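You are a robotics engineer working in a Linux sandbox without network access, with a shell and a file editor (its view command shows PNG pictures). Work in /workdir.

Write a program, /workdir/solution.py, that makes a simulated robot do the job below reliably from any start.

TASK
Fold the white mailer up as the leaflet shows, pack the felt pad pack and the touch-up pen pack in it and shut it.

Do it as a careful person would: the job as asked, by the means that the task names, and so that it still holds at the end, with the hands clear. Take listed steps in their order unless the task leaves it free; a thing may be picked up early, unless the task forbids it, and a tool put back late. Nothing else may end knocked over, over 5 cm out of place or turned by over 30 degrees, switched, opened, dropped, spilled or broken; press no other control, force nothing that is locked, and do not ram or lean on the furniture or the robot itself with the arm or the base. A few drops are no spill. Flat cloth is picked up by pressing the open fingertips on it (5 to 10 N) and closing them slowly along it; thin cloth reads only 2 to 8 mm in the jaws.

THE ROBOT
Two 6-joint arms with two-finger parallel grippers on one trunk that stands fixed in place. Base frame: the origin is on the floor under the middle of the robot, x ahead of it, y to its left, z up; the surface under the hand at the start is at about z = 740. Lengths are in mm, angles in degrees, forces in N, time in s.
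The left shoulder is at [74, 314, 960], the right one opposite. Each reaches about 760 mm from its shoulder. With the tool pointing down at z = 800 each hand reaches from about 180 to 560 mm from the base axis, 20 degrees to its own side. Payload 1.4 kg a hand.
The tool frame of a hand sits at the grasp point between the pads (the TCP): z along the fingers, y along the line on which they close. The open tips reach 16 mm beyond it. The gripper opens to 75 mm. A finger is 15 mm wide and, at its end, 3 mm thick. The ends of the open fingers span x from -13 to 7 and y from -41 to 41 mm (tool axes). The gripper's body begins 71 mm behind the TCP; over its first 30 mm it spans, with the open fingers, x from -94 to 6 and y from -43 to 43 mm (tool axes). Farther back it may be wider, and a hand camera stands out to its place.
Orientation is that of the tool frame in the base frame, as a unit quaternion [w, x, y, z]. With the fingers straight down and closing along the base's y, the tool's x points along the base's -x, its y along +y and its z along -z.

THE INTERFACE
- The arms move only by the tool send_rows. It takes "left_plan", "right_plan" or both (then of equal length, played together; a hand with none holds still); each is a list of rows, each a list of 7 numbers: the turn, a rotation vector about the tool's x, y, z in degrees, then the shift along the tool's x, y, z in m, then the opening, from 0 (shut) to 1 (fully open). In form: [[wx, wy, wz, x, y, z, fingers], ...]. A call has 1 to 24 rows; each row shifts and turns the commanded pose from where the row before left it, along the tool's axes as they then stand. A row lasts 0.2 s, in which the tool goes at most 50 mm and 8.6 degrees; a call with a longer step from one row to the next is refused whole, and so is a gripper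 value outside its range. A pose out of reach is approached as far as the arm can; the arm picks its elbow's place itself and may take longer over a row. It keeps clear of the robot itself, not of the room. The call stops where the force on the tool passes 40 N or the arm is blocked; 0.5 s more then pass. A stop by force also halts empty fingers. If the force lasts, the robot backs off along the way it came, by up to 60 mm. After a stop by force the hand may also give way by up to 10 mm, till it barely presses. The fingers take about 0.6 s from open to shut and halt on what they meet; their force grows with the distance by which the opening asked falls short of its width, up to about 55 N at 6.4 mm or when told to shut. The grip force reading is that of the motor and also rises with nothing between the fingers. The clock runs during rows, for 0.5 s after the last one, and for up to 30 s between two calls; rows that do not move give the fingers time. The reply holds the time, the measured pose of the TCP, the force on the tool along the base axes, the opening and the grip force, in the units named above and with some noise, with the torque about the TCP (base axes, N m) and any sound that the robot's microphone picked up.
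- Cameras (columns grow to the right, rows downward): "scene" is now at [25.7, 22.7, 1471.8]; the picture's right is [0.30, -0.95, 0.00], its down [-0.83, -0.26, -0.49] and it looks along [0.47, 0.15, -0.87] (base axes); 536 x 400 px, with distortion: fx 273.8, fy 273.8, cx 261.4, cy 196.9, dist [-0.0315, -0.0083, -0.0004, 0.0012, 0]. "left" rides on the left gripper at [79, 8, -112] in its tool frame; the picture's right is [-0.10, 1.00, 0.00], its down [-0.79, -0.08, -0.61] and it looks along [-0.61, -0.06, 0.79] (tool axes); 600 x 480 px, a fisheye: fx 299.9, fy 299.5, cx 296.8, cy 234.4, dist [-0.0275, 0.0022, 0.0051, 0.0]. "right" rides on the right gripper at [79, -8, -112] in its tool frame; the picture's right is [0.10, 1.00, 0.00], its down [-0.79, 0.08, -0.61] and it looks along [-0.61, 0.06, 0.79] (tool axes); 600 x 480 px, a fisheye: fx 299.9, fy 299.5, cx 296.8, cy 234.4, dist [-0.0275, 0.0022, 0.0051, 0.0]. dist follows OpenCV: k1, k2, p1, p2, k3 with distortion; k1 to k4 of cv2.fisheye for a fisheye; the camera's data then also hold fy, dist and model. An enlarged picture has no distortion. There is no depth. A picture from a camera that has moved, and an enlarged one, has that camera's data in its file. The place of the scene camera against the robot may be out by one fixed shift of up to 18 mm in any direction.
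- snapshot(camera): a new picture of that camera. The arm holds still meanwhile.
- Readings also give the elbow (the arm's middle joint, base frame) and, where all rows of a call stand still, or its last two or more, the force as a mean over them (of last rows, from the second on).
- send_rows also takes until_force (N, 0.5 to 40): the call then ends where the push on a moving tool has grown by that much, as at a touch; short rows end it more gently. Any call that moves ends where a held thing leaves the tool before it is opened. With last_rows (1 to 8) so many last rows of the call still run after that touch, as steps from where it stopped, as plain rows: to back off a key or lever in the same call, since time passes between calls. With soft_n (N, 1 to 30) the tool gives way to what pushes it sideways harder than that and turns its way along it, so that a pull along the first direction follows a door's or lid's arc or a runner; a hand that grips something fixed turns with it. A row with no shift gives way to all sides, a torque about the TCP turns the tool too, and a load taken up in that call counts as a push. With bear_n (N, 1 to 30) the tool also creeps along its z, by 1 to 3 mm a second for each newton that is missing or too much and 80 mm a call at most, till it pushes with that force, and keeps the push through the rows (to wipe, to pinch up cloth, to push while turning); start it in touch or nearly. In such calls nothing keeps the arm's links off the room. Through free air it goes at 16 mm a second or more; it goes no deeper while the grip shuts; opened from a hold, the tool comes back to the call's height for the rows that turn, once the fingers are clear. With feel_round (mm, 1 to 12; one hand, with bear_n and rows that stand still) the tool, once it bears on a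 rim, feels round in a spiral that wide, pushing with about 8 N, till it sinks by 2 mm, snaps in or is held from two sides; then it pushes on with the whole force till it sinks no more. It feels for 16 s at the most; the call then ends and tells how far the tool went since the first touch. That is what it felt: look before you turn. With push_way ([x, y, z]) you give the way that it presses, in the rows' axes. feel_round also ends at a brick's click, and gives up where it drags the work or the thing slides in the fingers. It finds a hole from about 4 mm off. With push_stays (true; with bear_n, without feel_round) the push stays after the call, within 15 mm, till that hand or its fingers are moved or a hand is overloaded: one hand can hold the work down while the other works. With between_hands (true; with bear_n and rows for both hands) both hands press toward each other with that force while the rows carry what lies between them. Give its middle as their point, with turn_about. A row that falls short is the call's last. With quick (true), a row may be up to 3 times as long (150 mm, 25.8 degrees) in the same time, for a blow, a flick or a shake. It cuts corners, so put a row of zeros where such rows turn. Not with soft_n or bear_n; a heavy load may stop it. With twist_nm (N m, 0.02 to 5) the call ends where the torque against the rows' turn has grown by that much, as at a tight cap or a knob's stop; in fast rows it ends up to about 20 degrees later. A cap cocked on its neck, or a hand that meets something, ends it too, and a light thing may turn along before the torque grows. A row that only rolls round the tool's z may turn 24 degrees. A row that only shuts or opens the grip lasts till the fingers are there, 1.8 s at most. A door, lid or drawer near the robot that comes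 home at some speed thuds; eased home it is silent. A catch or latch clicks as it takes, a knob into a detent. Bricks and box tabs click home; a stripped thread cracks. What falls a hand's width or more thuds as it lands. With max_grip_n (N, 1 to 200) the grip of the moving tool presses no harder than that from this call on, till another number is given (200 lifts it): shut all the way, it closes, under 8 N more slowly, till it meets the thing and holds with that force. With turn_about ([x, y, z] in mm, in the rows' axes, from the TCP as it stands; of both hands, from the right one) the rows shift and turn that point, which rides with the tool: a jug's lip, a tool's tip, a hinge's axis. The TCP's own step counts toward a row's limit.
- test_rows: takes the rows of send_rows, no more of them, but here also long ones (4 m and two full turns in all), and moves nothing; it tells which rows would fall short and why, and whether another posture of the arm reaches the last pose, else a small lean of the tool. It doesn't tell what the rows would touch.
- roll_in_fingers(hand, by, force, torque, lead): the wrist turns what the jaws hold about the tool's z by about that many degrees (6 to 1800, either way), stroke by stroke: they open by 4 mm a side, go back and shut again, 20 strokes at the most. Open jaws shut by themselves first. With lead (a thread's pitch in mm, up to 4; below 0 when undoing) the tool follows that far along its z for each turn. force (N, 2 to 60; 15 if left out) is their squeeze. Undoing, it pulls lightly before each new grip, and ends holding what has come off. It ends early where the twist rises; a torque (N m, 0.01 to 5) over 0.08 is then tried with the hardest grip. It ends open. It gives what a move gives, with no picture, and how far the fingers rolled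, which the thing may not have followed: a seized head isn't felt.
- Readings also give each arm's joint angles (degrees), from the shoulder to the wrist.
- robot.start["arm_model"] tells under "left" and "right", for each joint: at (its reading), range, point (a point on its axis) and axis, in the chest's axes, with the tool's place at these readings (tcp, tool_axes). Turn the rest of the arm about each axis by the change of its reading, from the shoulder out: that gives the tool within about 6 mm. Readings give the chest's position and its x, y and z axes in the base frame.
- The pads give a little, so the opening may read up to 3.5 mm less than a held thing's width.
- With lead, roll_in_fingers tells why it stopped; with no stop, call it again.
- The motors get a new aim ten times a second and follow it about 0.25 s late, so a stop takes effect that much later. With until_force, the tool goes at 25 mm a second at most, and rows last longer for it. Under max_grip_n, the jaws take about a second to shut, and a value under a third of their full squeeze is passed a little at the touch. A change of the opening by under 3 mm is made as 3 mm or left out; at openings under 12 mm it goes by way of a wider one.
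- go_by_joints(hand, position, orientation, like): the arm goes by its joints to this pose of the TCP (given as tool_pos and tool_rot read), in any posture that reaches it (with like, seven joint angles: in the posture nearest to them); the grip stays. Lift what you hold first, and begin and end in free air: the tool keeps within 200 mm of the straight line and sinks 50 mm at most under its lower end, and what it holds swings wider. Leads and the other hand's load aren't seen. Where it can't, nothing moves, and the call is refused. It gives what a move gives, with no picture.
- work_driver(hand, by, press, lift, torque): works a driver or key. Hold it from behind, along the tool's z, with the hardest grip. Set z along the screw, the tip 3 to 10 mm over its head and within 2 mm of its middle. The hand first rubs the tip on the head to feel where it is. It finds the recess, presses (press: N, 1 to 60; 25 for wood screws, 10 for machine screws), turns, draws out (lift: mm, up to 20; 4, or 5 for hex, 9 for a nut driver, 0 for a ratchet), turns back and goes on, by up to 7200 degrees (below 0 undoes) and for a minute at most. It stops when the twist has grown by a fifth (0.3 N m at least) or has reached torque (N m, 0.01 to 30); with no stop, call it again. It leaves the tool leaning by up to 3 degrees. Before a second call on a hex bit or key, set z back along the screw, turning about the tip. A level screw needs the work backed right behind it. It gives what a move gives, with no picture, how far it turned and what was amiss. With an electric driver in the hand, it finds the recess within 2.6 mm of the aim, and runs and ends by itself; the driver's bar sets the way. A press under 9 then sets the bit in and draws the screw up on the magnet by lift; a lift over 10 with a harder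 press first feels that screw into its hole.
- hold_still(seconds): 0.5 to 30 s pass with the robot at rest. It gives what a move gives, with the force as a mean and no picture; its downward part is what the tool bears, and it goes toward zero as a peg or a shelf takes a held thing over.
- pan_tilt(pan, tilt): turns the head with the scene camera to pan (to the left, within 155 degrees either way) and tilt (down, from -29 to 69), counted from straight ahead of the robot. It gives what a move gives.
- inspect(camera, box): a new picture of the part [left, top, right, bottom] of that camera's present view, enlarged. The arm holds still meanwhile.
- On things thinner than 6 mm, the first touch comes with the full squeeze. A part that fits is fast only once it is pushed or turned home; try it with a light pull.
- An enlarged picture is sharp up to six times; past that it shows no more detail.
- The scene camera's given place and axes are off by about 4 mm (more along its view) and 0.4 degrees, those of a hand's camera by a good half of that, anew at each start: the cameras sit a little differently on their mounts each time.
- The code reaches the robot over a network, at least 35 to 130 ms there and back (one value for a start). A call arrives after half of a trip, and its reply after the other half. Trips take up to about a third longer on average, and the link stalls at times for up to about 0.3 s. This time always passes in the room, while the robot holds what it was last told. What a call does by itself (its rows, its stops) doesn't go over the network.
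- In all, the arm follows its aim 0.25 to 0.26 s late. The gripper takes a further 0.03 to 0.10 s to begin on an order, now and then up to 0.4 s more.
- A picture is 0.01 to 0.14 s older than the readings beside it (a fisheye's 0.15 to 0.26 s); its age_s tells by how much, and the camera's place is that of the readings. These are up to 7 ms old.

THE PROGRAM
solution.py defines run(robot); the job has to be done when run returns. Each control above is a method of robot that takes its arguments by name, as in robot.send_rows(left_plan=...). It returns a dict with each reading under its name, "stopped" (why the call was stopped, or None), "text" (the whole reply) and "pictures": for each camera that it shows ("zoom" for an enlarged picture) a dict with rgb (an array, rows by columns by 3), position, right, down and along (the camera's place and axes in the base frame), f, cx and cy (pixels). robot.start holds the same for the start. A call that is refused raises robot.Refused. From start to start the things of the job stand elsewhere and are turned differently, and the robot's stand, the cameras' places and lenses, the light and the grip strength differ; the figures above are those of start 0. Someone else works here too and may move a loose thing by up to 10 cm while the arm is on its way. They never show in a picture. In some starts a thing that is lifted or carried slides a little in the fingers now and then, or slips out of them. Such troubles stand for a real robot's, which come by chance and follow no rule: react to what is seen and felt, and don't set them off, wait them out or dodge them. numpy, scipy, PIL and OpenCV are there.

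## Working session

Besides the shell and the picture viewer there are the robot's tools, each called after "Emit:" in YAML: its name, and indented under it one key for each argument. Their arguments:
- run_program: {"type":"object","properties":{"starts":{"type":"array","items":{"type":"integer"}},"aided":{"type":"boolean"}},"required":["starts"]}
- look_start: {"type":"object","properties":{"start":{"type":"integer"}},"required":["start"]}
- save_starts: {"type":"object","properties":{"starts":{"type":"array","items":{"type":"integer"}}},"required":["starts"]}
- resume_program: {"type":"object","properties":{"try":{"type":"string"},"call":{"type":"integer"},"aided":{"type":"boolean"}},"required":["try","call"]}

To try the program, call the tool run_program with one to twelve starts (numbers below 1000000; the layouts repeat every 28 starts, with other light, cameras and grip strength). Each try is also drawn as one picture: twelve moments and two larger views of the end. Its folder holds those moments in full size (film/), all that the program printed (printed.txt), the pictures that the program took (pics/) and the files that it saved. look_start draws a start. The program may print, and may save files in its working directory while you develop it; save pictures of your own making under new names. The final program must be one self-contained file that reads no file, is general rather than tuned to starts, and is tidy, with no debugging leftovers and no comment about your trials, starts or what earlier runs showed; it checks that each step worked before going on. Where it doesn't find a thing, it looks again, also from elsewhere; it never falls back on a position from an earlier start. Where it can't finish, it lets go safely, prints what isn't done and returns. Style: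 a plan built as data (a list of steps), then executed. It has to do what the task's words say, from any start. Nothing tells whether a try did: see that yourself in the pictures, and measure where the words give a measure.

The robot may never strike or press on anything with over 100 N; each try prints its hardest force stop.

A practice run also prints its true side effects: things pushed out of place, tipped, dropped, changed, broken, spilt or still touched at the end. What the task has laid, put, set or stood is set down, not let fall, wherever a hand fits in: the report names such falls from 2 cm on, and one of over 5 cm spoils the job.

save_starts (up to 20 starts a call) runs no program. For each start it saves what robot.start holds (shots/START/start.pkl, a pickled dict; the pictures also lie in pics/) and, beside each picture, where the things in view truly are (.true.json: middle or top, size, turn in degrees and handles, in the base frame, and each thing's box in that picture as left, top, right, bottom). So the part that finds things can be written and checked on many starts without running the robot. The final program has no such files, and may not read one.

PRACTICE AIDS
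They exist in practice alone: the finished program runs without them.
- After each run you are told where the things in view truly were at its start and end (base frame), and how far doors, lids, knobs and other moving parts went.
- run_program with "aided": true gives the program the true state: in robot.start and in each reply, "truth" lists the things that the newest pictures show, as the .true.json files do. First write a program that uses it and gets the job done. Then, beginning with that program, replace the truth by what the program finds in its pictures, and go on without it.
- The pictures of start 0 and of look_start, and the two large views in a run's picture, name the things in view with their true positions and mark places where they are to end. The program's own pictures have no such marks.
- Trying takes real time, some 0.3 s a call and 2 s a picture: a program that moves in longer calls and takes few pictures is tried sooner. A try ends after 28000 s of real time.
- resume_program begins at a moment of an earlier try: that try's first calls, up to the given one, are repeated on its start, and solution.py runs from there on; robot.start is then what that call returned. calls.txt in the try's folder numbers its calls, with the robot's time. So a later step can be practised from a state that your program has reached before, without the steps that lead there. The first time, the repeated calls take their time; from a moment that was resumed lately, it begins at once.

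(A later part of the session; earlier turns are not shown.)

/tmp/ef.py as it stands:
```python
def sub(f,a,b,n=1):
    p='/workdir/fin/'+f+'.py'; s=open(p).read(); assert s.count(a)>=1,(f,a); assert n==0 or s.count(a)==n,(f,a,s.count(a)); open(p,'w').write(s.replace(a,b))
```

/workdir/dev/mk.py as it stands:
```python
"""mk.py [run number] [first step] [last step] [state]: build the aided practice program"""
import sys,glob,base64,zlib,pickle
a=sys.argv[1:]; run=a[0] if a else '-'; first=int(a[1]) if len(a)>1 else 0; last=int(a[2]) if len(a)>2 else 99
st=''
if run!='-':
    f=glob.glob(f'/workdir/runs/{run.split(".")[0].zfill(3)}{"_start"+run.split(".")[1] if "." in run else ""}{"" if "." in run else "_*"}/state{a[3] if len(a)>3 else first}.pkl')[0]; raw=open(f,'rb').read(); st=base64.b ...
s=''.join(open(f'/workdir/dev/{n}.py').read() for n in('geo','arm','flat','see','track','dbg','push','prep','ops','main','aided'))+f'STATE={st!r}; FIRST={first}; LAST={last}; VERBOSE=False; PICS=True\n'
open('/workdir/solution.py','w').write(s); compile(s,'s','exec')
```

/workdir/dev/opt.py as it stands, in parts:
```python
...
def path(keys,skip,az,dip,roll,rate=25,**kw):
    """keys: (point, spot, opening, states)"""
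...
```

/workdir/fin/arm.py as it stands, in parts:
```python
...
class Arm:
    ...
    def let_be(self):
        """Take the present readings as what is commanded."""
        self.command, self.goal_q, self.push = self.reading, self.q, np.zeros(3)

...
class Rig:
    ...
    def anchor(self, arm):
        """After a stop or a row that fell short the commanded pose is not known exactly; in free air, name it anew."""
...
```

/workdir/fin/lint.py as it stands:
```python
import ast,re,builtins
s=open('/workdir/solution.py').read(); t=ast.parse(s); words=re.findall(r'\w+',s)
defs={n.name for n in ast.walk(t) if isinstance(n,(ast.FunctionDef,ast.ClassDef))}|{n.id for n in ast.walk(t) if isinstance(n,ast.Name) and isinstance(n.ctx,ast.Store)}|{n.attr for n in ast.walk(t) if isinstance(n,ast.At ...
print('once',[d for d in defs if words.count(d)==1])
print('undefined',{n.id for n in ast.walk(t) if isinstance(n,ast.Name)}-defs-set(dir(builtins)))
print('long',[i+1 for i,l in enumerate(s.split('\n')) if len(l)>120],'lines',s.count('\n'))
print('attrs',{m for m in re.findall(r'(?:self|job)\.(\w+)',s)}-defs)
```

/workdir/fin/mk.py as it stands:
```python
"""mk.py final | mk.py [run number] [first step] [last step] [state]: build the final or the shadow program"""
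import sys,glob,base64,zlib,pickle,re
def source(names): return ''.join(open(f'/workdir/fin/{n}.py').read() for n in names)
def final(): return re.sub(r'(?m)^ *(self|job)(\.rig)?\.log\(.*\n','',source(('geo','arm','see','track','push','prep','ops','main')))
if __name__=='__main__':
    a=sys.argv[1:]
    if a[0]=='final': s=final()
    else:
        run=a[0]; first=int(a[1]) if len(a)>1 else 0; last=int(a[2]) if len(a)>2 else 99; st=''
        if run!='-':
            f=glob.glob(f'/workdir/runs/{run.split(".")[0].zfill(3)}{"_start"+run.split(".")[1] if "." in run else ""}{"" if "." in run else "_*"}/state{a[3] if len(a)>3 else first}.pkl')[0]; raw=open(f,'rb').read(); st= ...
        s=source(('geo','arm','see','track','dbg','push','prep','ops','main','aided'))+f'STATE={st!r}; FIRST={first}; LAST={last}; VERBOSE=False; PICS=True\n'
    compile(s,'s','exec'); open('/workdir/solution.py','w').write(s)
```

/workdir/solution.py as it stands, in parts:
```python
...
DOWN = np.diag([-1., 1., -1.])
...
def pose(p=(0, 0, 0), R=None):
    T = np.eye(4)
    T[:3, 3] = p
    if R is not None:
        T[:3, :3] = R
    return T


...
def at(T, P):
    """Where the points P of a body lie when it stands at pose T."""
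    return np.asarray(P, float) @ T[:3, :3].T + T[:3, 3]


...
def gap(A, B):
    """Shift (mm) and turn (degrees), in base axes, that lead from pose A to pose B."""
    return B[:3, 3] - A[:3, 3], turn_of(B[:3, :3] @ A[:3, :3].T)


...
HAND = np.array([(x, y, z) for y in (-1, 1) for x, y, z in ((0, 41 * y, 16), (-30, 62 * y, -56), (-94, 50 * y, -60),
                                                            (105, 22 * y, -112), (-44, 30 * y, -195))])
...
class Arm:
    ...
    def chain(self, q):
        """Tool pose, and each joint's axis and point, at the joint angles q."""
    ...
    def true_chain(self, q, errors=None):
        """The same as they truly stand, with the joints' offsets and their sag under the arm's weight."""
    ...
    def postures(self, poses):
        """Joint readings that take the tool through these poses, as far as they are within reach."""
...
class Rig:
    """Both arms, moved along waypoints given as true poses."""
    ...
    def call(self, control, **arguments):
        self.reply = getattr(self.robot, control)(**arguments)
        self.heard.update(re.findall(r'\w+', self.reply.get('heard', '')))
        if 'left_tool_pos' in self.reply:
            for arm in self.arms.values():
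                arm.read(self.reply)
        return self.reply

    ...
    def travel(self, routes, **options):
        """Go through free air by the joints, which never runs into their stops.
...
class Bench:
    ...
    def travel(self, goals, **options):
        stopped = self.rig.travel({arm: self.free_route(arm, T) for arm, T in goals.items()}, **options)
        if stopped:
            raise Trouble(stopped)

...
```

```bash
cd /workdir; python - <<'EOF'
import sys; sys.path.insert(0,'fin'); import mk
s=mk.final()+'''
def run(robot):
    np.set_printoptions(precision=1,suppress=True)
    rig=Rig(robot); L,R=rig.left,rig.right
    rig.travel({L:[*L.postures([pose([400,40,800],DOWN)])],R:[*R.postures([pose([400,-140,800],DOWN)])]})
    cmd=[R.command]
    def raw(tag,rows):
        r=rig.call('send_rows',right_plan=rows)
        for w in rows: cmd[0]=cmd[0]@pose(np.array(w[3:6])*1000,Rotation.from_rotvec(w[:3],degrees=True).as_matrix())
        print(tag,np.concatenate(gap(cmd[0],R.reading)),r['right_force'],r['stopped'],[ (k,r[k]) for k in r if 'reach' in k])
        return r
    raw('rest',[[0,0,0,0,0,0,0]]*3)
    raw('down',[[0,0,0,0,0,.005,0]]*10)
    for k in range(14):
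        r=raw('lean',[[2.,0,0,0,0,0,0]]*2)
        if any('reach' in k for k in r): print(r['text'][:700]); break
    raw('rest',[[0,0,0,0,0,0,0]]*3)
    raw('up',[[0,0,0,0,0,-.01,0]]*5)
    raw('rest',[[0,0,0,0,0,0,0]]*3)
    raw('back',[[-4,0,0,0,0,0,0]]*3)
    raw('rest',[[0,0,0,0,0,0,0]]*3)
    for k in range(24):
        r=raw('creep',[[0,0,0,0,.0015,0,0]]*2) if k>0 else raw('lean',[[3.5,0,0,0,0,0,0]]*3)
        if any('reach' in k for k in r): break
'''
open('solution.py','w').write(s)
EOF
```

```text
(no output)
```

Emit:
run_program:
  starts: [3]
  aided: true

```text
start 3: the program ran to its end; ended at 50 s after 46 calls; force stops 0; side effects: none; picture: runs/137_start3/film.png
truly, at the start (base frame, mm): white mailer middle [491.0, -15.0, 741.0], turned -90.0 degrees; felt pad pack middle [324.0, -464.0, 748.0], turned 105.0 degrees; white mailer inside top [495.0, -15.0, 743.0], turned -90.0 degrees; touch-up pen pack middle [476.0, 286.0, 748.0], turned -143.0 degrees; white mailer left front ear middle [413.0, 98.0, 741.0], turned to -0.0 degrees (shut 90.0, open 0.0); white mailer right front ear middle [411.0, -127.0, 741.0], turned to -0.0 degrees (shut 90.0, open 0.0); white mailer right inner wall middle [490.0, -201.0, 741.0], turned to -0.0 degrees (shut 90.0, open 0.0); white mailer right wall top middle [490.0, -170.0, 741.0], turned to -0.0 degrees (shut 90.0, open 0.0); white mailer front wall middle [411.0, -15.0, 741.0], turned to 0.0 degrees (shut 90.0, open 0.0); white mailer right outer wall middle [490.0, -138.0, 741.0], turned to -0.0 degrees (shut 90.0, open 0.0); white mailer left outer wall middle [492.0, 107.0, 741.0], turned to -0.0 degrees (shut 90.0, open 0.0); white mailer left wall top middle [492.0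, 140.0, 741.0], turned to -0.0 degrees (shut 90.0, open 0.0); white mailer left inner wall middle [492.0, 171.0, 741.0], turned to -0.0 degrees (shut 90.0, open 0.0); white mailer right back ear middle [569.0, -128.0, 741.0], turned to 0.0 degrees (shut 90.0, open 0.0); white mailer left back ear middle [571.0, 97.0, 741.0], turned to 0.0 degrees (shut 90.0, open 0.0); white mailer back wall middle [572.0, -16.0, 741.0], turned to -0.0 degrees (shut 90.0, open 0.0)
truly, at the end (base frame, mm): white mailer middle [491.0, -15.0, 741.0], turned -90.0 degrees; felt pad pack middle [324.0, -464.0, 748.0], turned 105.0 degrees; white mailer inside top [495.0, -15.0, 743.0], turned -90.0 degrees; touch-up pen pack middle [476.0, 286.0, 748.0], turned -143.0 degrees; white mailer right front ear middle [411.0, -127.0, 741.0], turned to -0.0 degrees (shut 90.0, open 0.0); white mailer right outer wall middle [490.0, -138.0, 741.0], turned to -0.0 degrees (shut 90.0, open 0.0); white mailer right wall top middle [490.0, -170.0, 741.0], turned to -0.0 degrees (shut 90.0, open 0.0); white mailer front wall middle [411.0, -15.0, 741.0], turned to 0.0 degrees (shut 90.0, open 0.0); white mailer left front ear middle [413.0, 98.0, 741.0], turned to -0.0 degrees (shut 90.0, open 0.0); white mailer right inner wall middle [490.0, -201.0, 741.0], turned to -0.0 degrees (shut 90.0, open 0.0); white mailer left outer wall middle [492.0, 107.0, 741.0], turned to -0.0 degrees (shut 90.0, open 0.0); white mailer left wall top middle [492.0, 140.0, 741.0], turned to -0.0 degrees (shut 90.0, open 0.0); white mailer left inner wall middle [492.0, 171.0, 741.0], turned to -0.0 degrees (shut 90.0, open 0.0); white mailer back wall middle [572.0, -16.0, 741.0], turned to -0.0 degrees (shut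 90.0, open 0.0); white mailer left back ear middle [571.0, 97.0, 741.0], turned to 0.0 degrees (shut 90.0, open 0.0); white mailer lid middle [650.0, -16.0, 741.0], turned to -0.0 degrees (shut 90.0, open 0.0)
truly, parts that move: white mailer left front ear turns from 90 (shut) to 0 (open) degrees: -0 at the start, -0 to -0 on the way, -0 at the end; white mailer right front ear turns from 90 (shut) to 0 (open) degrees: -0 at the start, -0 to -0 on the way, -0 at the end; white mailer right inner wall turns from 90 (shut) to 0 (open) degrees: -0 at the start, -0 to -0 on the way, -0 at the end; white mailer right wall top turns from 90 (shut) to 0 (open) degrees: -0 at the start, -0 to -0 on the way, -0 at the end; white mailer front wall turns from 90 (shut) to 0 (open) degrees: 0 at the start, 0 to 0 on the way, 0 at the end; white mailer right outer wall turns from 90 (shut) to 0 (open) degrees: -0 at the start, -0 to -0 on the way, -0 at the end; white mailer left outer wall turns from 90 (shut) to 0 (open) degrees: -0 at the start, -0 to -0 on the way, -0 at the end; white mailer left wall top turns from 90 (shut) to 0 (open) degrees: -0 at the start, -0 to -0 on the way, -0 at the end
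[-0.6, -0.8, 1.1] None []
lean [ 0.5 -0.3  0.9 20.8  0.   1.1] [-0.7, -0.9, 0.3] None []
lean [ 0.5 -0.3  0.9 24.8  0.   1.4] [0.1, -1.1, 1.1] None []
lean [ 0.5 -0.3  0.9 28.8  0.   1.6] [-0.3, -0.3, 0.4] None []
lean [ 0.4 -0.3  0.9 32.8  0.   1.8] [-0.1, -0.4, -0.3] None []
lean [ 0.4 -0.3  0.9 36.8  0.   2. ] [-0.3, -1.3, 1.1] None []
rest [ 0.4 -0.3  0.8 36.8  0.   2. ] [0.7, -1.0, 0.9] None []
up [  1.1 -41.2 -26.9  36.7   0.2   1.8] [-2.5, -1.9, 0.0] None [('right hand out of reach, approached as far as the arm can', 'row 1 (row 1: the arm would meet the other arm; short by 8.0 mm and 0.0 degrees)')]
rest [  1.3 -41.2 -26.8  36.7   0.1   1.8] [-1.1, -1.6, 0.3] None []
back [  0.4 -40.1 -27.   36.5  -0.2   1.9] [2.9, 1.7, -0.9] None []
rest [ -0.2 -40.5 -27.4  36.4  -0.1   1.8] [2.8, 1.7, 0.3] None []
lean [  1.2 -40.5 -26.1  37.4   0.    2. ] [-3.1, -2.5, 1.2] None []
creep [  0.8 -39.4 -24.7  37.4  -0.1   2. ] [-0.6, -0.9, 0.6] None []
creep [  0.8 -40.6 -23.   37.4   0.    2. ] [-1.4, -1.1, 1.5] None []
creep [  0.8 -42.3 -20.5  37.4   0.    2. ] [-1.2, -0.8, 1.0] None []
creep [  0.7 -44.1 -18.2  37.4   0.    2. ] [-0.6, -1.3, 0.4] None []
creep [  0.7 -45.9 -15.8  37.4   0.    2. ] [-0.9, -1.1, 0.1] None []
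creep [  0.4 -46.  -14.2  37.3  -0.1   2. ] [-4.4, -2.2, 1.5] None []
creep [  1.5 -45.9 -11.9  37.3  -0.1   1.9] [-2.3, -3.1, 0.7] None []
creep [  1.3 -47.3  -9.5  37.3  -0.1   1.9] [-1.3, -2.3, 1.6] None []
creep [  1.1 -49.1  -7.1  37.3  -0.1   1.9] [-1.1, -1.4, -0.2] None []
creep [  1.  -50.9  -4.8  37.3  -0.1   1.9] [-0.6, -1.7, 0.6] None []
creep [  0.9 -52.7  -2.4  37.3  -0.1   1.9] [-0.9, -3.0, -0.2] None []
creep [  0.7 -54.5  -0.   37.3  -0.1   1.9] [-0.8, -1.3, 0.1] None []
creep [  0.5 -56.2   2.4  37.3  -0.1   1.9] [-0.2, -2.1, 0.8] None []
creep [  0.4 -58.    4.7  37.3  -0.1   1.9] [-1.4, -1.7, 0.1] None []
creep [  0.3 -59.8   7.1  37.3  -0.1   1.9] [-0.3, -1.9, 0.9] None []
creep [  0.1 -61.6   9.5  37.3  -0.1   1.9] [-0.7, -1.5, 1.1] None []
creep [  0.  -63.4  11.9  37.3  -0.1   1.9] [-1.2, -2.0, 0.0] None []
creep [ -0.1 -65.2  14.3  37.3  -0.1   1.9] [0.1, -1.2, 1.5] None []
creep [ -0.2 -67.   16.7  37.3  -0.1   1.9] [-0.9, -1.7, 1.0] None []
creep [ -0.4 -68.8  19.   37.3  -0.1   1.9] [-0.6, -1.9, 1.4] None []
creep [ -0.6 -70.6  21.4  37.3  -0.1   1.9] [-0.3, -0.5, 1.0] None []
creep [ -0.7 -72.4  23.8  37.3  -0.1   1.9] [-0.5, -1.8, -0.3] None []
creep [ -0.9 -74.2  26.2  37.3  -0.1   1.9] [-1.0, -2.9, 1.0] None []
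```

```bash
cd /workdir; head -12 runs/137_start3/printed.txt | cut -c1-160
```

```text
rest [ 0.5 -1.2  0.7 -0.   0.2 -0.1] [-0.7, -0.4, 0.0] None []
down [-0.4 -0.8  1.6 -0.   0.1 -0.1] [0.0, 0.2, 0.6] None []
lean [ 0.5 -1.2  0.9  0.1 -0.2  0.3] [-2.4, -0.1, -0.5] None []
lean [-0.4 -0.1  0.8  0.1 -0.3  0.2] [-2.4, -1.3, 0.1] None []
lean [ 0.9 -0.3  1.   0.3  0.1  0.2] [-2.0, -1.2, 0.3] None []
lean [-0.1  0.3  1.   0.2 -0.2  0.2] [0.1, 0.0, -0.1] None []
lean [ 0.6 -0.3  0.9  0.8  0.   0.1] [-4.3, -3.6, 0.6] None []
lean [ 0.6 -0.2  1.1  4.8 -0.1  0.3] [-0.4, -0.5, -0.2] None []
lean [ 0.6 -0.2  1.   8.9  0.   0.5] [-0.4, -0.4, 1.2] None []
lean [ 0.6 -0.2  1.  12.9  0.   0.7] [-0.6, -0.3, 0.3] None []
lean [ 0.5 -0.3  1.  16.9  0.   0.9] [-0.6, -0.8, 1.1] None []
lean [ 0.5 -0.3  0.9 20.8  0.   1.1] [-0.7, -0.9, 0.3] None []
```

```bash
cd /workdir; cat > /tmp/e2.py <<'EOF'
import sys; sys.path.insert(0,'/tmp')
from ef import sub
sub('arm','''            aims = {arm: arm.command for arm in self.arms.values()}
''','')
sub('arm','''                if reply['stopped'] or short:
                    arm.let_be()
                    arm.astray = True
                if short and np.linalg.norm(gap(arm.reading, aims[arm])[0]) > 20:
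                    stopped = short
''','''                far = short and np.linalg.norm(gap(arm.now, arm.goal)[0]) > 20
                if reply['stopped'] or far or short and not arm.push.any():
                    arm.let_be()
                if reply['stopped'] or short:
                    arm.astray = True
                if far:
                    stopped = short
''')
sub('arm','''        """After a stop or a row that fell short the commanded pose is not known exactly; in free air, name it anew."""
        if arm.astray:
''','''        """Stops and rows that fall short, even by too little to be told of, shift the commanded pose.
        In free air, name it anew."""
        d, w = gap(arm.command, arm.reading)
        self.log('drift %s %s' % (d, w)) if np.linalg.norm(d) > 2.5 or np.linalg.norm(w) > 1 else 0
        if arm.astray or np.linalg.norm(d) > 2.5 or np.linalg.norm(w) > 1:
''')
EOF
python /tmp/e2.py; sed -i "/self.log('drift/d" fin/arm.py
python fin/mk.py final; python fin/lint.py; cp solution.py old/final_f.py; grep -n "def play" -A36 solution.py | tail -24; sed -n 500,597p fin/ops.py
```

```text
once []
undefined set()
long [] lines 2050
attrs set()
458-            reply, done = self.call('send_rows', **rows, **options), 24
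459-            stopped = reply['stopped']
460-            for arm in self.arms.values():
461-                short = next((reply[key] for key in reply if key.startswith(arm.name + ' hand out of reach')), None)
462-                far = short and np.linalg.norm(gap(arm.now, arm.goal)[0]) > 20
463-                if reply['stopped'] or far or short and not arm.push.any():
464-                    arm.let_be()
465-                if reply['stopped'] or short:
466-                    arm.astray = True
467-                if far:
468-                    stopped = short
469-            if stopped:
470-                if carrying or 'left the tool' not in stopped:
471-                    return stopped
472-                done = min(int(re.search(r'row (\d+)', stopped).group(1)), min(map(len, plans.values())) - 1)
473-            plans = {arm: plan[done:] for arm, plan in plans.items()}
474-        return None
475-
476-    def anchor(self, arm):
477-        """Stops and rows that fall short, even by too little to be told of, shift the commanded pose.
478-        In free air, name it anew."""
479-        d, w = gap(arm.command, arm.reading)
480-        if arm.astray or np.linalg.norm(d) > 2.5 or np.linalg.norm(w) > 1:
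481-            x, y, z, w = Rotation.from_matrix(arm.command[:3, :3]).as_quat()
        self.go(arm, *map(tuck, range(140, 59, -20)), tuck(50, 60), speed=10)

    def fold_wing(self, arm):
        """Lay a wing against the inside of the lid, from where it springs back to square."""
        def wing(a, radius=36, force=0.):
            F = self.frame('left wing', {'left wing': a})
            R = tool(*along(a, [0, 170], [-76, -55], [28, 18], [0, 60]))
            return self.way(arm, at(F, [149.5, 81 + radius, -7]), R, END, F[:3, 2] * force, 0)
        (self.hold_lid if arm is self.right else self.hold_wall)(self.other(arm))
        start = self.folds[arm.name + ' wing'] - 22
        self.go(arm, self.way(arm, [15, 175, 145], tool(-76, 38), grip=0), wing(start, 75), wing(start))
        self.sweep(arm, wing, start, (158 if arm is self.right else 169) + 5 * self.tries, 2, 7, 26)
        self.rig.dwell(5 + 15 * self.tries)
        self.log('wing')
        self.go(arm, *[wing(a, force=1) for a in range(160, 99, -20)], wing(80), speed=6)
        self.log('back')
        self.go(arm, wing(60), wing(60, 80), speed=8)

    def wedge(self, arm, lid, tuck, slack, force, lift=0.):
        """The front fingertip on the tuck, and the rear finger behind the corner between tuck and lid."""
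        radius, lean = along(lid, [0, 17, 30, 62, 73], [40, 40, 38, 33, 22], [6, 22, 25, 25, 25])
        F, R = self.frame('lid', {'lid': lid}), rot(Y, -lean)
        front = at(self.frame('tuck', {'lid': lid, 'tuck': tuck}), [208.4 + radius, 20, -1.5])
        to_corner = (at(F, [209.9, 20, -1.5]) - front) @ R[:, 0]
        to_lid = (at(inv(F), front)[2] + 1.5) / -(F[:3, 2] @ R[:, 0])
        opening = min(max(to_corner, to_lid) + slack, OPENING)
        return self.way(arm, front + lift * R[:, 2], R @ tool(-90, np.interp(tuck, [60, 100], [48, 56])),
                        (6, -opening / 2, TIP), (0, 0, -force), opening)

    def raise_lid(self, arm):
        """Push a lid that has been down back past upright, with the front finger hooked over the tuck's edge."""
        def edge(lid, lift=0.):
            R = rot(Y, -np.interp(lid, [0, 30], [0, 25]))
            point = at(self.frame('tuck', {'lid': lid, 'tuck': 72}), [259.8, 20, 0]) - 18 * Z + lift * R[:, 2]
            return self.way(arm, point, R @ tool(-90, 48), (6, -OPENING / 2, TIP), grip=OPENING)
        lid = self.folds['lid']
        self.go(arm, self.way(arm, [-10, 140, 175], tool(-80, 42), grip=OPENING), edge(lid, 60))
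        self.go(arm, *map(edge, np.linspace(lid, -38, 9)), speed=7, rest=5)
        self.log('raised', True)
        self.go(arm, *map(edge, np.linspace(-38, 24, 5)), edge(24, 60), speed=8)
        self.look()

    def tuck_in(self, arm):
        """Bring the lid down with its corner wedged between the fingers, so the tuck stays bent till it is inside.
        The wedge only takes while the lid stands upright."""
        holder = self.other(arm)
        self.hold_wall(holder)
        if self.folds['lid'] > 15:
            self.raise_lid(arm)
        aim, tuck, before = self.folds['lid'], self.folds['tuck'], self.box
        self.go(arm, self.way(arm, [-10, 140, 175], tool(-80, 42)),
                self.way(arm, [25 - aim, 110, 190], tool(-90, 42), grip=52))
        self.go(arm, self.wedge(arm, aim, tuck - 10, 12, 0, 14), rest=1)
        self.go(arm, *[self.wedge(arm, aim, a, *along(a, [85, 115], [12, 2], [1, 2]))
                       for a in np.linspace(tuck - 10, 115, 5)], speed=5, rest=1)
        self.log('wedge')
        for _ in range(6):
            aims = np.linspace(aim, min(aim + 22, 73), 4)[1:]
            self.go(arm, *[self.wedge(arm, a, 115, 1, 2.5) for a in aims], speed=6, rest=1)
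            lag = at(arm.now, END)[2] - at(arm.goal, END)[2]
            self.log('lid %d lag %.1f' % (aims[-1], lag))
            if self.holds[holder] and aims[-1] > 15:
                self.let_go(holder)
            self.look(lid=range(int(self.folds['lid']) - 12, int(aims[-1]) + 14, 3), tuck=range(95, 141, 9))
            aim = min(aims[-1], self.folds['lid'] + 4)
            if aims[-1] > 72 and aim > 64 and lag < 7:
                return
            if aims[-1] > 72 or np.linalg.norm(gap(self.box, before)[0]) > 50:
                break
        self.leave(arm, 62)
        raise Trouble('the tuck does not go into the tray')

    def shut_lid(self, arm):
        """Press the lid home with the rear fingertip, which stays where it lay in the wedge."""
        def top(lid, force, lean=5., lift=0.):
            point = at(self.frame('lid', {'lid': lid}), [109.5 + radius, 20, -1.5]) + lift * Z
            return self.way(arm, point, rot(Y, -lean) @ tool(-90, 58), (6, 30, TIP), (0, 0, -force), 60)

        def from_crease():
            return at(inv(self.box @ self.frame('lid')) @ arm.now, [6, arm.side * arm.width / 2, TIP])[0] - 109.5
        lid, radius = self.folds['lid'], 72
        if lid < 70:
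            self.tuck_in(arm)
            lid, radius = self.folds['lid'], np.clip(from_crease(), 55, 80)
        else:
            self.go(arm, self.way(arm, [-30, 120, 140], tool(-85, 50), grip=60), top(lid, 0, lift=25))
        self.go(arm, top(lid + 3, 3, 15), speed=4, rest=2)
        self.log('open u=%d' % radius)
        self.look(lid=range(55, 93, 3), tuck=range(70, 121, 10))
        radius = np.clip(from_crease(), 50, 85)
        self.go(arm, top(max(lid, 82), 3, 10), top(90, 4), speed=4, rest=2)
        self.log('down', True)
        self.go(arm, top(90, min(26 + 4 * self.tries, 36)), rest=4)
        self.log('press')
        self.go(arm, top(90, 0), top(90, 0, lift=12), speed=4)
        self.log('ease')
        for each in (arm, self.other(arm)):
            self.leave(each)
```

```bash
cd /workdir; cat > /tmp/e3.py <<'EOF'
import sys; sys.path.insert(0,'/tmp')
from ef import sub
sub('arm','''        d, w = gap(arm.command, arm.reading)
        if arm.astray or np.linalg.norm(d) > 2.5 or np.linalg.norm(w) > 1:
''','''        shift, turn = map(np.linalg.norm, gap(arm.command, arm.reading))
        if arm.astray or shift > 2.5 or turn > 1:
''')
EOF
python /tmp/e3.py; python fin/mk.py final; python fin/lint.py; cp solution.py old/final_f.py; cd fin; OMP_NUM_THREADS=1 timeout 300 python psim.py 0 15
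```

```text
once []
undefined set()
long [] lines 2050
attrs set()
0:2 1:4 2:5 3:5 4:5 5:3 6:2 7:5 8:3 9:3 10:9 11:1 12:4 13:3 14:15 | mean 4.6
```

```bash
cd /workdir/fin; OMP_NUM_THREADS=1 timeout 400 python psim.py 0 15 t:3 'r:return 168 + max(0,=>return 197 + max(0,'; OMP_NUM_THREADS=1 timeout 400 python psim.py 0 15 t:3 'r:return 168 + max(0,=>return 183 + max(0,'
```

```text
0:2 1:4 2:5 3:5 4:72FdoeFdoeFdoe 5:3 6:2 7:5 8:4 9:3 10:9 11:1 12:5 13:3 14:15 | mean 9.2
0:2 1:5 2:5 3:5 4:8 5:3 6:2 7:5 8:3 9:3 10:8 11:1 12:4 13:3 14:15 | mean 4.8
```

```bash
cd /workdir; cat > /tmp/e4.py <<'EOF'
import sys; sys.path.insert(0,'/tmp')
from ef import sub
sub('push','''    return 168 + max(0, at(arm.true_chain(q)[0], HAND)[:, 0].min() - at(arm.chain(q)[0], HAND)[:, 0].min())''','''    true, read = (at(chain(q)[0], HAND)[:, 0].min() for chain in (arm.true_chain, arm.chain))
    return 168 + np.clip(true - read, 0, 15)''')
EOF
python /tmp/e4.py; python fin/mk.py final; python fin/lint.py; cp solution.py old/final_f.py; cd fin; OMP_NUM_THREADS=1 timeout 300 python psim.py 3 5
```

```text
once []
undefined set()
long [] lines 2051
attrs set()
3:5 4:5 | mean 5.0
```

Emit:
run_program:
  starts: [72,75,76,77,78,79,80,81,82,83,84,85]

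```text
start 72: the program ran to its end; ended at 1175 s after 544 calls; force stops 0; side effects: none; picture: runs/138_start72/film.png
truly, at the start (base frame, mm): white mailer middle [320.0, 5.0, 741.0], turned -100.0 degrees; felt pad pack middle [406.0, -222.0, 748.0], turned 125.0 degrees; white mailer inside top [324.0, 5.0, 743.0], turned -100.0 degrees; touch-up pen pack middle [314.0, 294.0, 748.0], turned 91.0 degrees; white mailer right outer wall middle [298.0, -115.0, 741.0], turned to -0.0 degrees (shut 90.0, open 0.0); white mailer right wall top middle [293.0, -147.0, 741.0], turned to -0.0 degrees (shut 90.0, open 0.0); white mailer right back ear middle [378.0, -119.0, 741.0], turned to 0.0 degrees (shut 90.0, open 0.0); white mailer right inner wall middle [287.0, -178.0, 741.0], turned to -0.0 degrees (shut 90.0, open 0.0); white mailer right front ear middle [222.0, -91.0, 741.0], turned to -0.0 degrees (shut 90.0, open 0.0); white mailer back wall middle [399.0, -9.0, 741.0], turned to -0.0 degrees (shut 90.0, open 0.0); white mailer left outer wall middle [342.0, 126.0, 741.0], turned to -0.0 degrees (shut 90.0, open 0.0); white mailer left front ear middle [262.0, 130.0, 741.0], turned to -0.0 degrees (shut 90.0, open 0.0); white mailer left wall top middle [347.0, 158.0, 741.0], turned to -0.0 degrees (shut 90.0, open 0.0); white mailer front wall middle [241.0, 20.0, 741.0], turned to 0.0 degrees (shut 90.0, open 0.0); white mailer right lid wing middle [459.0, -124.0, 741.0], turned to 0.0 degrees (shut 90.0, open 0.0); white mailer left inner wall middle [353.0, 189.0, 741.0], turned to -0.0 degrees (shut 90.0, open 0.0)
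truly, at the end (base frame, mm): white mailer middle [434.0, 20.0, 741.0], turned -94.0 degrees; touch-up pen pack middle [420.0, 19.0, 751.0], turned 86.0 degrees; white mailer left front ear middle [411.0, 112.0, 769.0], turned to 89.5 degrees (shut 90.0, open 0.0); white mailer left wall top middle [441.0, 110.0, 800.0], turned to 84.9 degrees (shut 90.0, open 0.0); mailer leaflet middle [632.0, -372.0, 873.0], turned -92.0 degrees; white mailer left outer wall middle [441.0, 113.0, 771.0], turned to 89.5 degrees (shut 90.0, open 0.0); white mailer left inner wall middle [440.0, 106.0, 772.0], turned to 94.3 degrees (shut 90.0, open 0.0); white mailer left lid wing middle [441.0, 102.0, 776.0], turned to 90.0 degrees (shut 90.0, open 0.0); white mailer right wall top middle [428.0, -70.0, 800.0], turned to 83.1 degrees (shut 90.0, open 0.0); white mailer right front ear middle [399.0, -68.0, 769.0], turned to 89.5 degrees (shut 90.0, open 0.0); white mailer right outer wall middle [428.0, -73.0, 771.0], turned to 89.6 degrees (shut 90.0, open 0.0); white mailer right inner wall middle [428.0, -66.0, 772.0], turned to 96.2 degrees (shut 90.0, open 0.0); white mailer right lid wing middle [430.0, -62.0, 776.0], turned to 89.0 degrees (shut 90.0, open 0.0); white mailer right back ear middle [456.0, -72.0, 769.0], turned to 89.5 degrees (shut 90.0, open 0.0)
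truly, parts that move: white mailer right outer wall turns from 90 (shut) to 0 (open) degrees: -0 at the start, -0.6 to 90.6 on the way, 89.6 at the end; white mailer right wall top turns from 90 (shut) to 0 (open) degrees: -0 at the start, -0.4 to 98 on the way, 83.1 at the end; white mailer right back ear turns from 90 (shut) to 0 (open) degrees: 0 at the start, -27.5 to 172 on the way, 89.5 at the end; white mailer right inner wall turns from 90 (shut) to 0 (open) degrees: -0 at the start, -0 to 110.6 on the way, 96.2 at the end; white mailer right front ear turns from 90 (shut) to 0 (open) degrees: -0 at the start, -27.5 to 172 on the way, 89.5 at the end; white mailer back wall turns from 90 (shut) to 0 (open) degrees: -0 at the start, -0 to 147.6 on the way, 91.2 at the end; white mailer left outer wall turns from 90 (shut) to 0 (open) degrees: -0 at the start, -0 to 90.4 on the way, 89.5 at the end; white mailer left front ear turns from 90 (shut) to 0 (open) degrees: -0 at the start, -27.5 to 171.7 on the way, 89.5 at the end
lay the pen pack aside: the pen pack was moved, or the fingers missed it
lay the pen pack aside: the pen pack was moved, or the fingers missed it
The mailer is folded, packed and shut.

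start 75: the program ran to its end; ended at 1270 s after 561 calls; force stops 0; side effects: none; picture: runs/138_start75/film.png
truly, at the start (base frame, mm): white mailer middle [467.0, 68.0, 741.0], turned -117.0 degrees; felt pad pack middle [388.0, -381.0, 748.0], turned 126.0 degrees; white mailer inside top [471.0, 66.0, 743.0], turned -117.0 degrees; touch-up pen pack middle [432.0, 301.0, 748.0], turned -107.0 degrees; white mailer right inner wall middle [382.0, -98.0, 741.0], turned to -0.0 degrees (shut 90.0, open 0.0); white mailer front wall middle [396.0, 105.0, 741.0], turned to 0.0 degrees (shut 90.0, open 0.0); white mailer right wall top middle [396.0, -70.0, 741.0], turned to -0.0 degrees (shut 90.0, open 0.0); white mailer right outer wall middle [411.0, -41.0, 741.0], turned to -0.0 degrees (shut 90.0, open 0.0); white mailer right front ear middle [346.0, 4.0, 741.0], turned to -0.0 degrees (shut 90.0, open 0.0); white mailer left front ear middle [449.0, 204.0, 741.0], turned to -0.0 degrees (shut 90.0, open 0.0); white mailer right back ear middle [486.0, -68.0, 741.0], turned to 0.0 degrees (shut 90.0, open 0.0); white mailer right lid wing middle [562.0, -97.0, 741.0], turned to 0.0 degrees (shut 90.0, open 0.0); white mailer left outer wall middle [524.0, 177.0, 741.0], turned to -0.0 degrees (shut 90.0, open 0.0); white mailer left wall top middle [538.0, 206.0, 741.0], turned to -0.0 degrees (shut 90.0, open 0.0); white mailer back wall middle [539.0, 31.0, 741.0], turned to -0.0 degrees (shut 90.0, open 0.0); white mailer left inner wall middle [553.0, 234.0, 741.0], turned to -0.0 degrees (shut 90.0, open 0.0)
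truly, at the end (base frame, mm): white mailer middle [438.0, 19.0, 741.0], turned -87.0 degrees; touch-up pen pack middle [423.0, 18.0, 751.0], turned 93.0 degrees; white mailer left wall top middle [434.0, 109.0, 800.0], turned to 80.5 degrees (shut 90.0, open 0.0); white mailer left front ear middle [404.0, 108.0, 769.0], turned to 89.4 degrees (shut 90.0, open 0.0); white mailer left outer wall middle [433.0, 113.0, 771.0], turned to 89.6 degrees (shut 90.0, open 0.0); white mailer left inner wall middle [434.0, 106.0, 772.0], turned to 98.7 degrees (shut 90.0, open 0.0); white mailer left lid wing middle [435.0, 102.0, 776.0], turned to 89.0 degrees (shut 90.0, open 0.0); white mailer right front ear middle [413.0, -72.0, 769.0], turned to 89.4 degrees (shut 90.0, open 0.0); white mailer right wall top middle [442.0, -71.0, 800.0], turned to 81.8 degrees (shut 90.0, open 0.0); white mailer right outer wall middle [442.0, -74.0, 771.0], turned to 89.6 degrees (shut 90.0, open 0.0); white mailer right inner wall middle [442.0, -67.0, 772.0], turned to 97.4 degrees (shut 90.0, open 0.0); white mailer right lid wing middle [443.0, -63.0, 776.0], turned to 89.4 degrees (shut 90.0, open 0.0)
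truly, parts that move: white mailer right inner wall turns from 90 (shut) to 0 (open) degrees: -0 at the start, -0 to 110.5 on the way, 97.4 at the end; white mailer front wall turns from 90 (shut) to 0 (open) degrees: 0 at the start, 0 to 145.5 on the way, 89.2 at the end; white mailer right wall top turns from 90 (shut) to 0 (open) degrees: -0 at the start, -0.4 to 97.7 on the way, 81.8 at the end; white mailer right outer wall turns from 90 (shut) to 0 (open) degrees: -0 at the start, -0.9 to 90.6 on the way, 89.6 at the end; white mailer right front ear turns from 90 (shut) to 0 (open) degrees: -0 at the start, -25.6 to 172 on the way, 89.4 at the end; white mailer left front ear turns from 90 (shut) to 0 (open) degrees: -0 at the start, -25.6 to 170.3 on the way, 89.4 at the end; white mailer right back ear turns from 90 (shut) to 0 (open) degrees: 0 at the start, -26.7 to 172 on the way, 89.5 at the end; white mailer right lid wing turns from 90 (shut) to 0 (open) degrees: 0 at the start, 0 to 153.5 on the way, 89.4 at the end
pack the pen pack: stopped in row 5 (left hand): the held thing left the tool; the commanded pose is now the measured one
The mailer is folded, packed and shut.

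start 76: the program ran to its end; ended at 1275 s after 586 calls; force stops 0; side effects: none; picture: runs/138_start76/film.png
truly, at the start (base frame, mm): white mailer middle [528.0, 43.0, 741.0], turned 40.0 degrees; felt pad pack middle [432.0, -225.0, 748.0], turned 134.0 degrees; white mailer inside top [525.0, 46.0, 743.0], turned 40.0 degrees; touch-up pen pack middle [622.0, 403.0, 748.0], turned 130.0 degrees; white mailer left inner wall middle [384.0, -75.0, 741.0], turned to -0.0 degrees (shut 90.0, open 0.0); white mailer left wall top middle [408.0, -55.0, 741.0], turned to -0.0 degrees (shut 90.0, open 0.0); white mailer left outer wall middle [433.0, -35.0, 741.0], turned to -0.0 degrees (shut 90.0, open 0.0); white mailer left back ear middle [391.0, 33.0, 741.0], turned to 0.0 degrees (shut 90.0, open 0.0); white mailer left front ear middle [492.0, -89.0, 741.0], turned to -0.0 degrees (shut 90.0, open 0.0); white mailer left lid wing middle [346.0, 101.0, 741.0], turned to 0.0 degrees (shut 90.0, open 0.0); white mailer back wall middle [476.0, 106.0, 741.0], turned to -0.0 degrees (shut 90.0, open 0.0); white mailer front wall middle [579.0, -18.0, 741.0], turned to 0.0 degrees (shut 90.0, open 0.0); white mailer lid middle [426.0, 166.0, 741.0], turned to -0.0 degrees (shut 90.0, open 0.0); white mailer tuck flap middle [378.0, 224.0, 741.0], turned to -0.0 degrees (shut 90.0, open 0.0); white mailer right back ear middle [564.0, 176.0, 741.0], turned to 0.0 degrees (shut 90.0, open 0.0); white mailer right outer wall middle [622.0, 121.0, 741.0], turned to -0.0 degrees (shut 90.0, open 0.0)
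truly, at the end (base frame, mm): white mailer middle [440.0, 23.0, 741.0], turned -93.0 degrees; touch-up pen pack middle [428.0, 26.0, 751.0], turned 86.0 degrees; white mailer left front ear middle [415.0, 115.0, 769.0], turned to 89.5 degrees (shut 90.0, open 0.0); white mailer left wall top middle [445.0, 113.0, 800.0], turned to 85.3 degrees (shut 90.0, open 0.0); white mailer left outer wall middle [445.0, 117.0, 771.0], turned to 89.5 degrees (shut 90.0, open 0.0); white mailer left inner wall middle [445.0, 109.0, 772.0], turned to 93.9 degrees (shut 90.0, open 0.0); white mailer left lid wing middle [445.0, 105.0, 776.0], turned to 90.4 degrees (shut 90.0, open 0.0); white mailer right wall top middle [435.0, -67.0, 800.0], turned to 80.4 degrees (shut 90.0, open 0.0); white mailer right front ear middle [405.0, -65.0, 769.0], turned to 89.5 degrees (shut 90.0, open 0.0); white mailer right outer wall middle [434.0, -70.0, 771.0], turned to 89.6 degrees (shut 90.0, open 0.0); white mailer right inner wall middle [435.0, -63.0, 772.0], turned to 98.8 degrees (shut 90.0, open 0.0); white mailer right lid wing middle [436.0, -59.0, 776.0], turned to 89.0 degrees (shut 90.0, open 0.0)
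truly, parts that move: white mailer left inner wall turns from 90 (shut) to 0 (open) degrees: -0 at the start, -0.1 to 110.2 on the way, 93.9 at the end; white mailer left wall top turns from 90 (shut) to 0 (open) degrees: -0 at the start, -0.1 to 98.5 on the way, 85.3 at the end; white mailer left outer wall turns from 90 (shut) to 0 (open) degrees: -0 at the start, -0 to 90.5 on the way, 89.5 at the end; white mailer left back ear turns from 90 (shut) to 0 (open) degrees: 0 at the start, -27.8 to 171.4 on the way, 89.5 at the end; white mailer left front ear turns from 90 (shut) to 0 (open) degrees: -0 at the start, -26.3 to 172 on the way, 89.5 at the end; white mailer left lid wing turns from 90 (shut) to 0 (open) degrees: 0 at the start, -15.9 to 154.5 on the way, 90.4 at the end; white mailer back wall turns from 90 (shut) to 0 (open) degrees: -0 at the start, -0 to 148 on the way, 91.2 at the end; white mailer front wall turns from 90 (shut) to 0 (open) degrees: 0 at the start, 0 to 145.8 on the way, 89.3 at the end
The mailer is folded, packed and shut.

start 77: the program ran to its end; ended at 1203 s after 539 calls; force stops 0; side effects: none; picture: runs/138_start77/film.png
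truly, at the start (base frame, mm): white mailer middle [483.0, 26.0, 741.0], turned -57.0 degrees; felt pad pack middle [442.0, -244.0, 748.0], turned -95.0 degrees; white mailer inside top [486.0, 28.0, 743.0], turned -57.0 degrees; touch-up pen pack middle [494.0, 344.0, 748.0], turned -14.0 degrees; white mailer left front ear middle [355.0, 76.0, 741.0], turned to -0.0 degrees (shut 90.0, open 0.0); white mailer left inner wall middle [381.0, 182.0, 741.0], turned to -0.0 degrees (shut 90.0, open 0.0); white mailer left wall top middle [398.0, 155.0, 741.0], turned to -0.0 degrees (shut 90.0, open 0.0); white mailer left outer wall middle [416.0, 128.0, 741.0], turned to -0.0 degrees (shut 90.0, open 0.0); white mailer left back ear middle [488.0, 163.0, 741.0], turned to 0.0 degrees (shut 90.0, open 0.0); white mailer front wall middle [416.0, -18.0, 741.0], turned to 0.0 degrees (shut 90.0, open 0.0); white mailer right front ear middle [478.0, -112.0, 741.0], turned to -0.0 degrees (shut 90.0, open 0.0); white mailer back wall middle [551.0, 70.0, 741.0], turned to -0.0 degrees (shut 90.0, open 0.0); white mailer left lid wing middle [560.0, 199.0, 741.0], turned to 0.0 degrees (shut 90.0, open 0.0); white mailer right outer wall middle [550.0, -77.0, 741.0], turned to -0.0 degrees (shut 90.0, open 0.0); white mailer lid middle [617.0, 113.0, 741.0], turned to -0.0 degrees (shut 90.0, open 0.0); white mailer right wall top middle [568.0, -104.0, 741.0], turned to -0.0 degrees (shut 90.0, open 0.0)
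truly, at the end (base frame, mm): white mailer middle [395.0, 16.0, 741.0], turned -91.0 degrees; touch-up pen pack middle [382.0, 15.0, 751.0], turned -94.0 degrees; white mailer left wall top middle [397.0, 106.0, 800.0], turned to 82.6 degrees (shut 90.0, open 0.0); white mailer left front ear middle [368.0, 107.0, 769.0], turned to 89.5 degrees (shut 90.0, open 0.0); white mailer left outer wall middle [397.0, 110.0, 771.0], turned to 89.6 degrees (shut 90.0, open 0.0); white mailer left inner wall middle [397.0, 102.0, 772.0], turned to 96.6 degrees (shut 90.0, open 0.0); white mailer left lid wing middle [398.0, 98.0, 776.0], turned to 89.2 degrees (shut 90.0, open 0.0); white mailer right wall top middle [392.0, -74.0, 800.0], turned to 84.6 degrees (shut 90.0, open 0.0); white mailer right front ear middle [363.0, -73.0, 769.0], turned to 89.5 degrees (shut 90.0, open 0.0); white mailer right outer wall middle [392.0, -77.0, 771.0], turned to 89.5 degrees (shut 90.0, open 0.0); white mailer right inner wall middle [393.0, -70.0, 772.0], turned to 94.7 degrees (shut 90.0, open 0.0); white mailer right lid wing middle [394.0, -66.0, 776.0], turned to 89.0 degrees (shut 90.0, open 0.0); white mailer right back ear middle [421.0, -75.0, 769.0], turned to 89.5 degrees (shut 90.0, open 0.0)
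truly, parts that move: white mailer left front ear turns from 90 (shut) to 0 (open) degrees: -0 at the start, -27.9 to 171.8 on the way, 89.5 at the end; white mailer left inner wall turns from 90 (shut) to 0 (open) degrees: -0 at the start, -0 to 110.6 on the way, 96.6 at the end; white mailer left wall top turns from 90 (shut) to 0 (open) degrees: -0 at the start, -0 to 99.2 on the way, 82.6 at the end; white mailer left outer wall turns from 90 (shut) to 0 (open) degrees: -0 at the start, -0 to 90.5 on the way, 89.6 at the end; white mailer left back ear turns from 90 (shut) to 0 (open) degrees: 0 at the start, -27.3 to 170 on the way, 89.5 at the end; white mailer front wall turns from 90 (shut) to 0 (open) degrees: 0 at the start, 0 to 146.9 on the way, 89.3 at the end; white mailer right front ear turns from 90 (shut) to 0 (open) degrees: -0 at the start, -27.9 to 172 on the way, 89.5 at the end; white mailer back wall turns from 90 (shut) to 0 (open) degrees: -0 at the start, -0 to 147.5 on the way, 91.2 at the end
lay the pen pack aside: stopped in row 7 (left hand): the held thing left the tool; the commanded pose is now the measured one
pack the felt pad pack: the felt pad pack was moved, or the fingers missed it
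The mailer is folded, packed and shut.

start 78: the program ran to its end; ended at 1280 s after 557 calls; force stops 0; side effects: none; picture: runs/138_start78/film.png
truly, at the start (base frame, mm): white mailer middle [418.0, 59.0, 741.0], turned -148.0 degrees; felt pad pack middle [378.0, -323.0, 748.0], turned -72.0 degrees; white mailer inside top [420.0, 56.0, 743.0], turned -148.0 degrees; touch-up pen pack middle [374.0, 270.0, 748.0], turned -19.0 degrees; white mailer right inner wall middle [260.0, -40.0, 741.0], turned to -0.0 degrees (shut 90.0, open 0.0); white mailer right wall top middle [287.0, -23.0, 741.0], turned to -0.0 degrees (shut 90.0, open 0.0); white mailer front wall middle [375.0, 127.0, 741.0], turned to 0.0 degrees (shut 90.0, open 0.0); white mailer right front ear middle [281.0, 67.0, 741.0], turned to -0.0 degrees (shut 90.0, open 0.0); white mailer right outer wall middle [314.0, -6.0, 741.0], turned to -0.0 degrees (shut 90.0, open 0.0); white mailer right back ear middle [365.0, -67.0, 741.0], turned to 0.0 degrees (shut 90.0, open 0.0); white mailer right lid wing middle [415.0, -131.0, 741.0], turned to 0.0 degrees (shut 90.0, open 0.0); white mailer left front ear middle [471.0, 186.0, 741.0], turned to -0.0 degrees (shut 90.0, open 0.0); white mailer back wall middle [461.0, -9.0, 741.0], turned to -0.0 degrees (shut 90.0, open 0.0); white mailer left outer wall middle [522.0, 124.0, 741.0], turned to -0.0 degrees (shut 90.0, open 0.0); white mailer lid middle [503.0, -76.0, 741.0], turned to -0.0 degrees (shut 90.0, open 0.0); white mailer left wall top middle [549.0, 141.0, 741.0], turned to -0.0 degrees (shut 90.0, open 0.0)
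truly, at the end (base frame, mm): white mailer middle [425.0, 29.0, 741.0], turned -88.0 degrees; touch-up pen pack middle [412.0, 28.0, 751.0], turned -89.0 degrees; mailer leaflet middle [613.0, -414.0, 873.0], turned -95.0 degrees; white mailer left wall top middle [421.0, 119.0, 800.0], turned to 80.4 degrees (shut 90.0, open 0.0); white mailer left front ear middle [392.0, 118.0, 769.0], turned to 89.4 degrees (shut 90.0, open 0.0); white mailer left outer wall middle [421.0, 123.0, 771.0], turned to 89.6 degrees (shut 90.0, open 0.0); white mailer left inner wall middle [421.0, 116.0, 772.0], turned to 98.7 degrees (shut 90.0, open 0.0); white mailer left lid wing middle [423.0, 112.0, 776.0], turned to 89.0 degrees (shut 90.0, open 0.0); white mailer right front ear middle [399.0, -62.0, 769.0], turned to 89.5 degrees (shut 90.0, open 0.0); white mailer right wall top middle [429.0, -61.0, 800.0], turned to 82.1 degrees (shut 90.0, open 0.0); white mailer right outer wall middle [429.0, -64.0, 771.0], turned to 89.6 degrees (shut 90.0, open 0.0); white mailer right inner wall middle [429.0, -57.0, 772.0], turned to 97.1 degrees (shut 90.0, open 0.0); white mailer right lid wing middle [429.0, -53.0, 776.0], turned to 89.0 degrees (shut 90.0, open 0.0)
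truly, parts that move: white mailer right inner wall turns from 90 (shut) to 0 (open) degrees: -0 at the start, -0 to 110.5 on the way, 97.1 at the end; white mailer right wall top turns from 90 (shut) to 0 (open) degrees: -0 at the start, -0.4 to 95.9 on the way, 82.1 at the end; white mailer front wall turns from 90 (shut) to 0 (open) degrees: 0 at the start, 0 to 144.2 on the way, 89.2 at the end; white mailer right front ear turns from 90 (shut) to 0 (open) degrees: -0 at the start, -21.9 to 172 on the way, 89.5 at the end; white mailer right outer wall turns from 90 (shut) to 0 (open) degrees: -0 at the start, -0.8 to 90.7 on the way, 89.6 at the end; white mailer right back ear turns from 90 (shut) to 0 (open) degrees: 0 at the start, -25 to 172 on the way, 89.5 at the end; white mailer right lid wing turns from 90 (shut) to 0 (open) degrees: 0 at the start, 0 to 148.7 on the way, 89 at the end; white mailer left front ear turns from 90 (shut) to 0 (open) degrees: -0 at the start, -21.9 to 171.9 on the way, 89.4 at the end
lay the felt pad pack aside: the felt pad pack was moved, or the fingers missed it
The mailer is folded, packed and shut.

start 79: the program ran to its end; ended at 1307 s after 591 calls; force stops 0; side effects: none; picture: runs/138_start79/film.png
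truly, at the start (base frame, mm): white mailer middle [459.0, 16.0, 741.0], turned 54.0 degrees; felt pad pack middle [537.0, -256.0, 748.0], turned -166.0 degrees; white mailer inside top [456.0, 18.0, 743.0], turned 54.0 degrees; touch-up pen pack middle [506.0, 362.0, 748.0], turned 94.0 degrees; white mailer tuck flap middle [269.0, 153.0, 741.0], turned to -0.0 degrees (shut 90.0, open 0.0); white mailer lid middle [330.0, 109.0, 741.0], turned to -0.0 degrees (shut 90.0, open 0.0); white mailer right lid wing middle [391.0, 193.0, 741.0], turned to 0.0 degrees (shut 90.0, open 0.0); white mailer left lid wing middle [270.0, 26.0, 741.0], turned to 0.0 degrees (shut 90.0, open 0.0); white mailer back wall middle [394.0, 63.0, 741.0], turned to -0.0 degrees (shut 90.0, open 0.0); white mailer right back ear middle [461.0, 153.0, 741.0], turned to 0.0 degrees (shut 90.0, open 0.0); white mailer left back ear middle [329.0, -29.0, 741.0], turned to 0.0 degrees (shut 90.0, open 0.0); white mailer right outer wall middle [531.0, 115.0, 741.0], turned to -0.0 degrees (shut 90.0, open 0.0); white mailer right wall top middle [550.0, 141.0, 741.0], turned to -0.0 degrees (shut 90.0, open 0.0); white mailer left outer wall middle [388.0, -84.0, 741.0], turned to -0.0 degrees (shut 90.0, open 0.0); white mailer right inner wall middle [569.0, 167.0, 741.0], turned to -0.0 degrees (shut 90.0, open 0.0); white mailer left wall top middle [369.0, -110.0, 741.0], turned to -0.0 degrees (shut 90.0, open 0.0)
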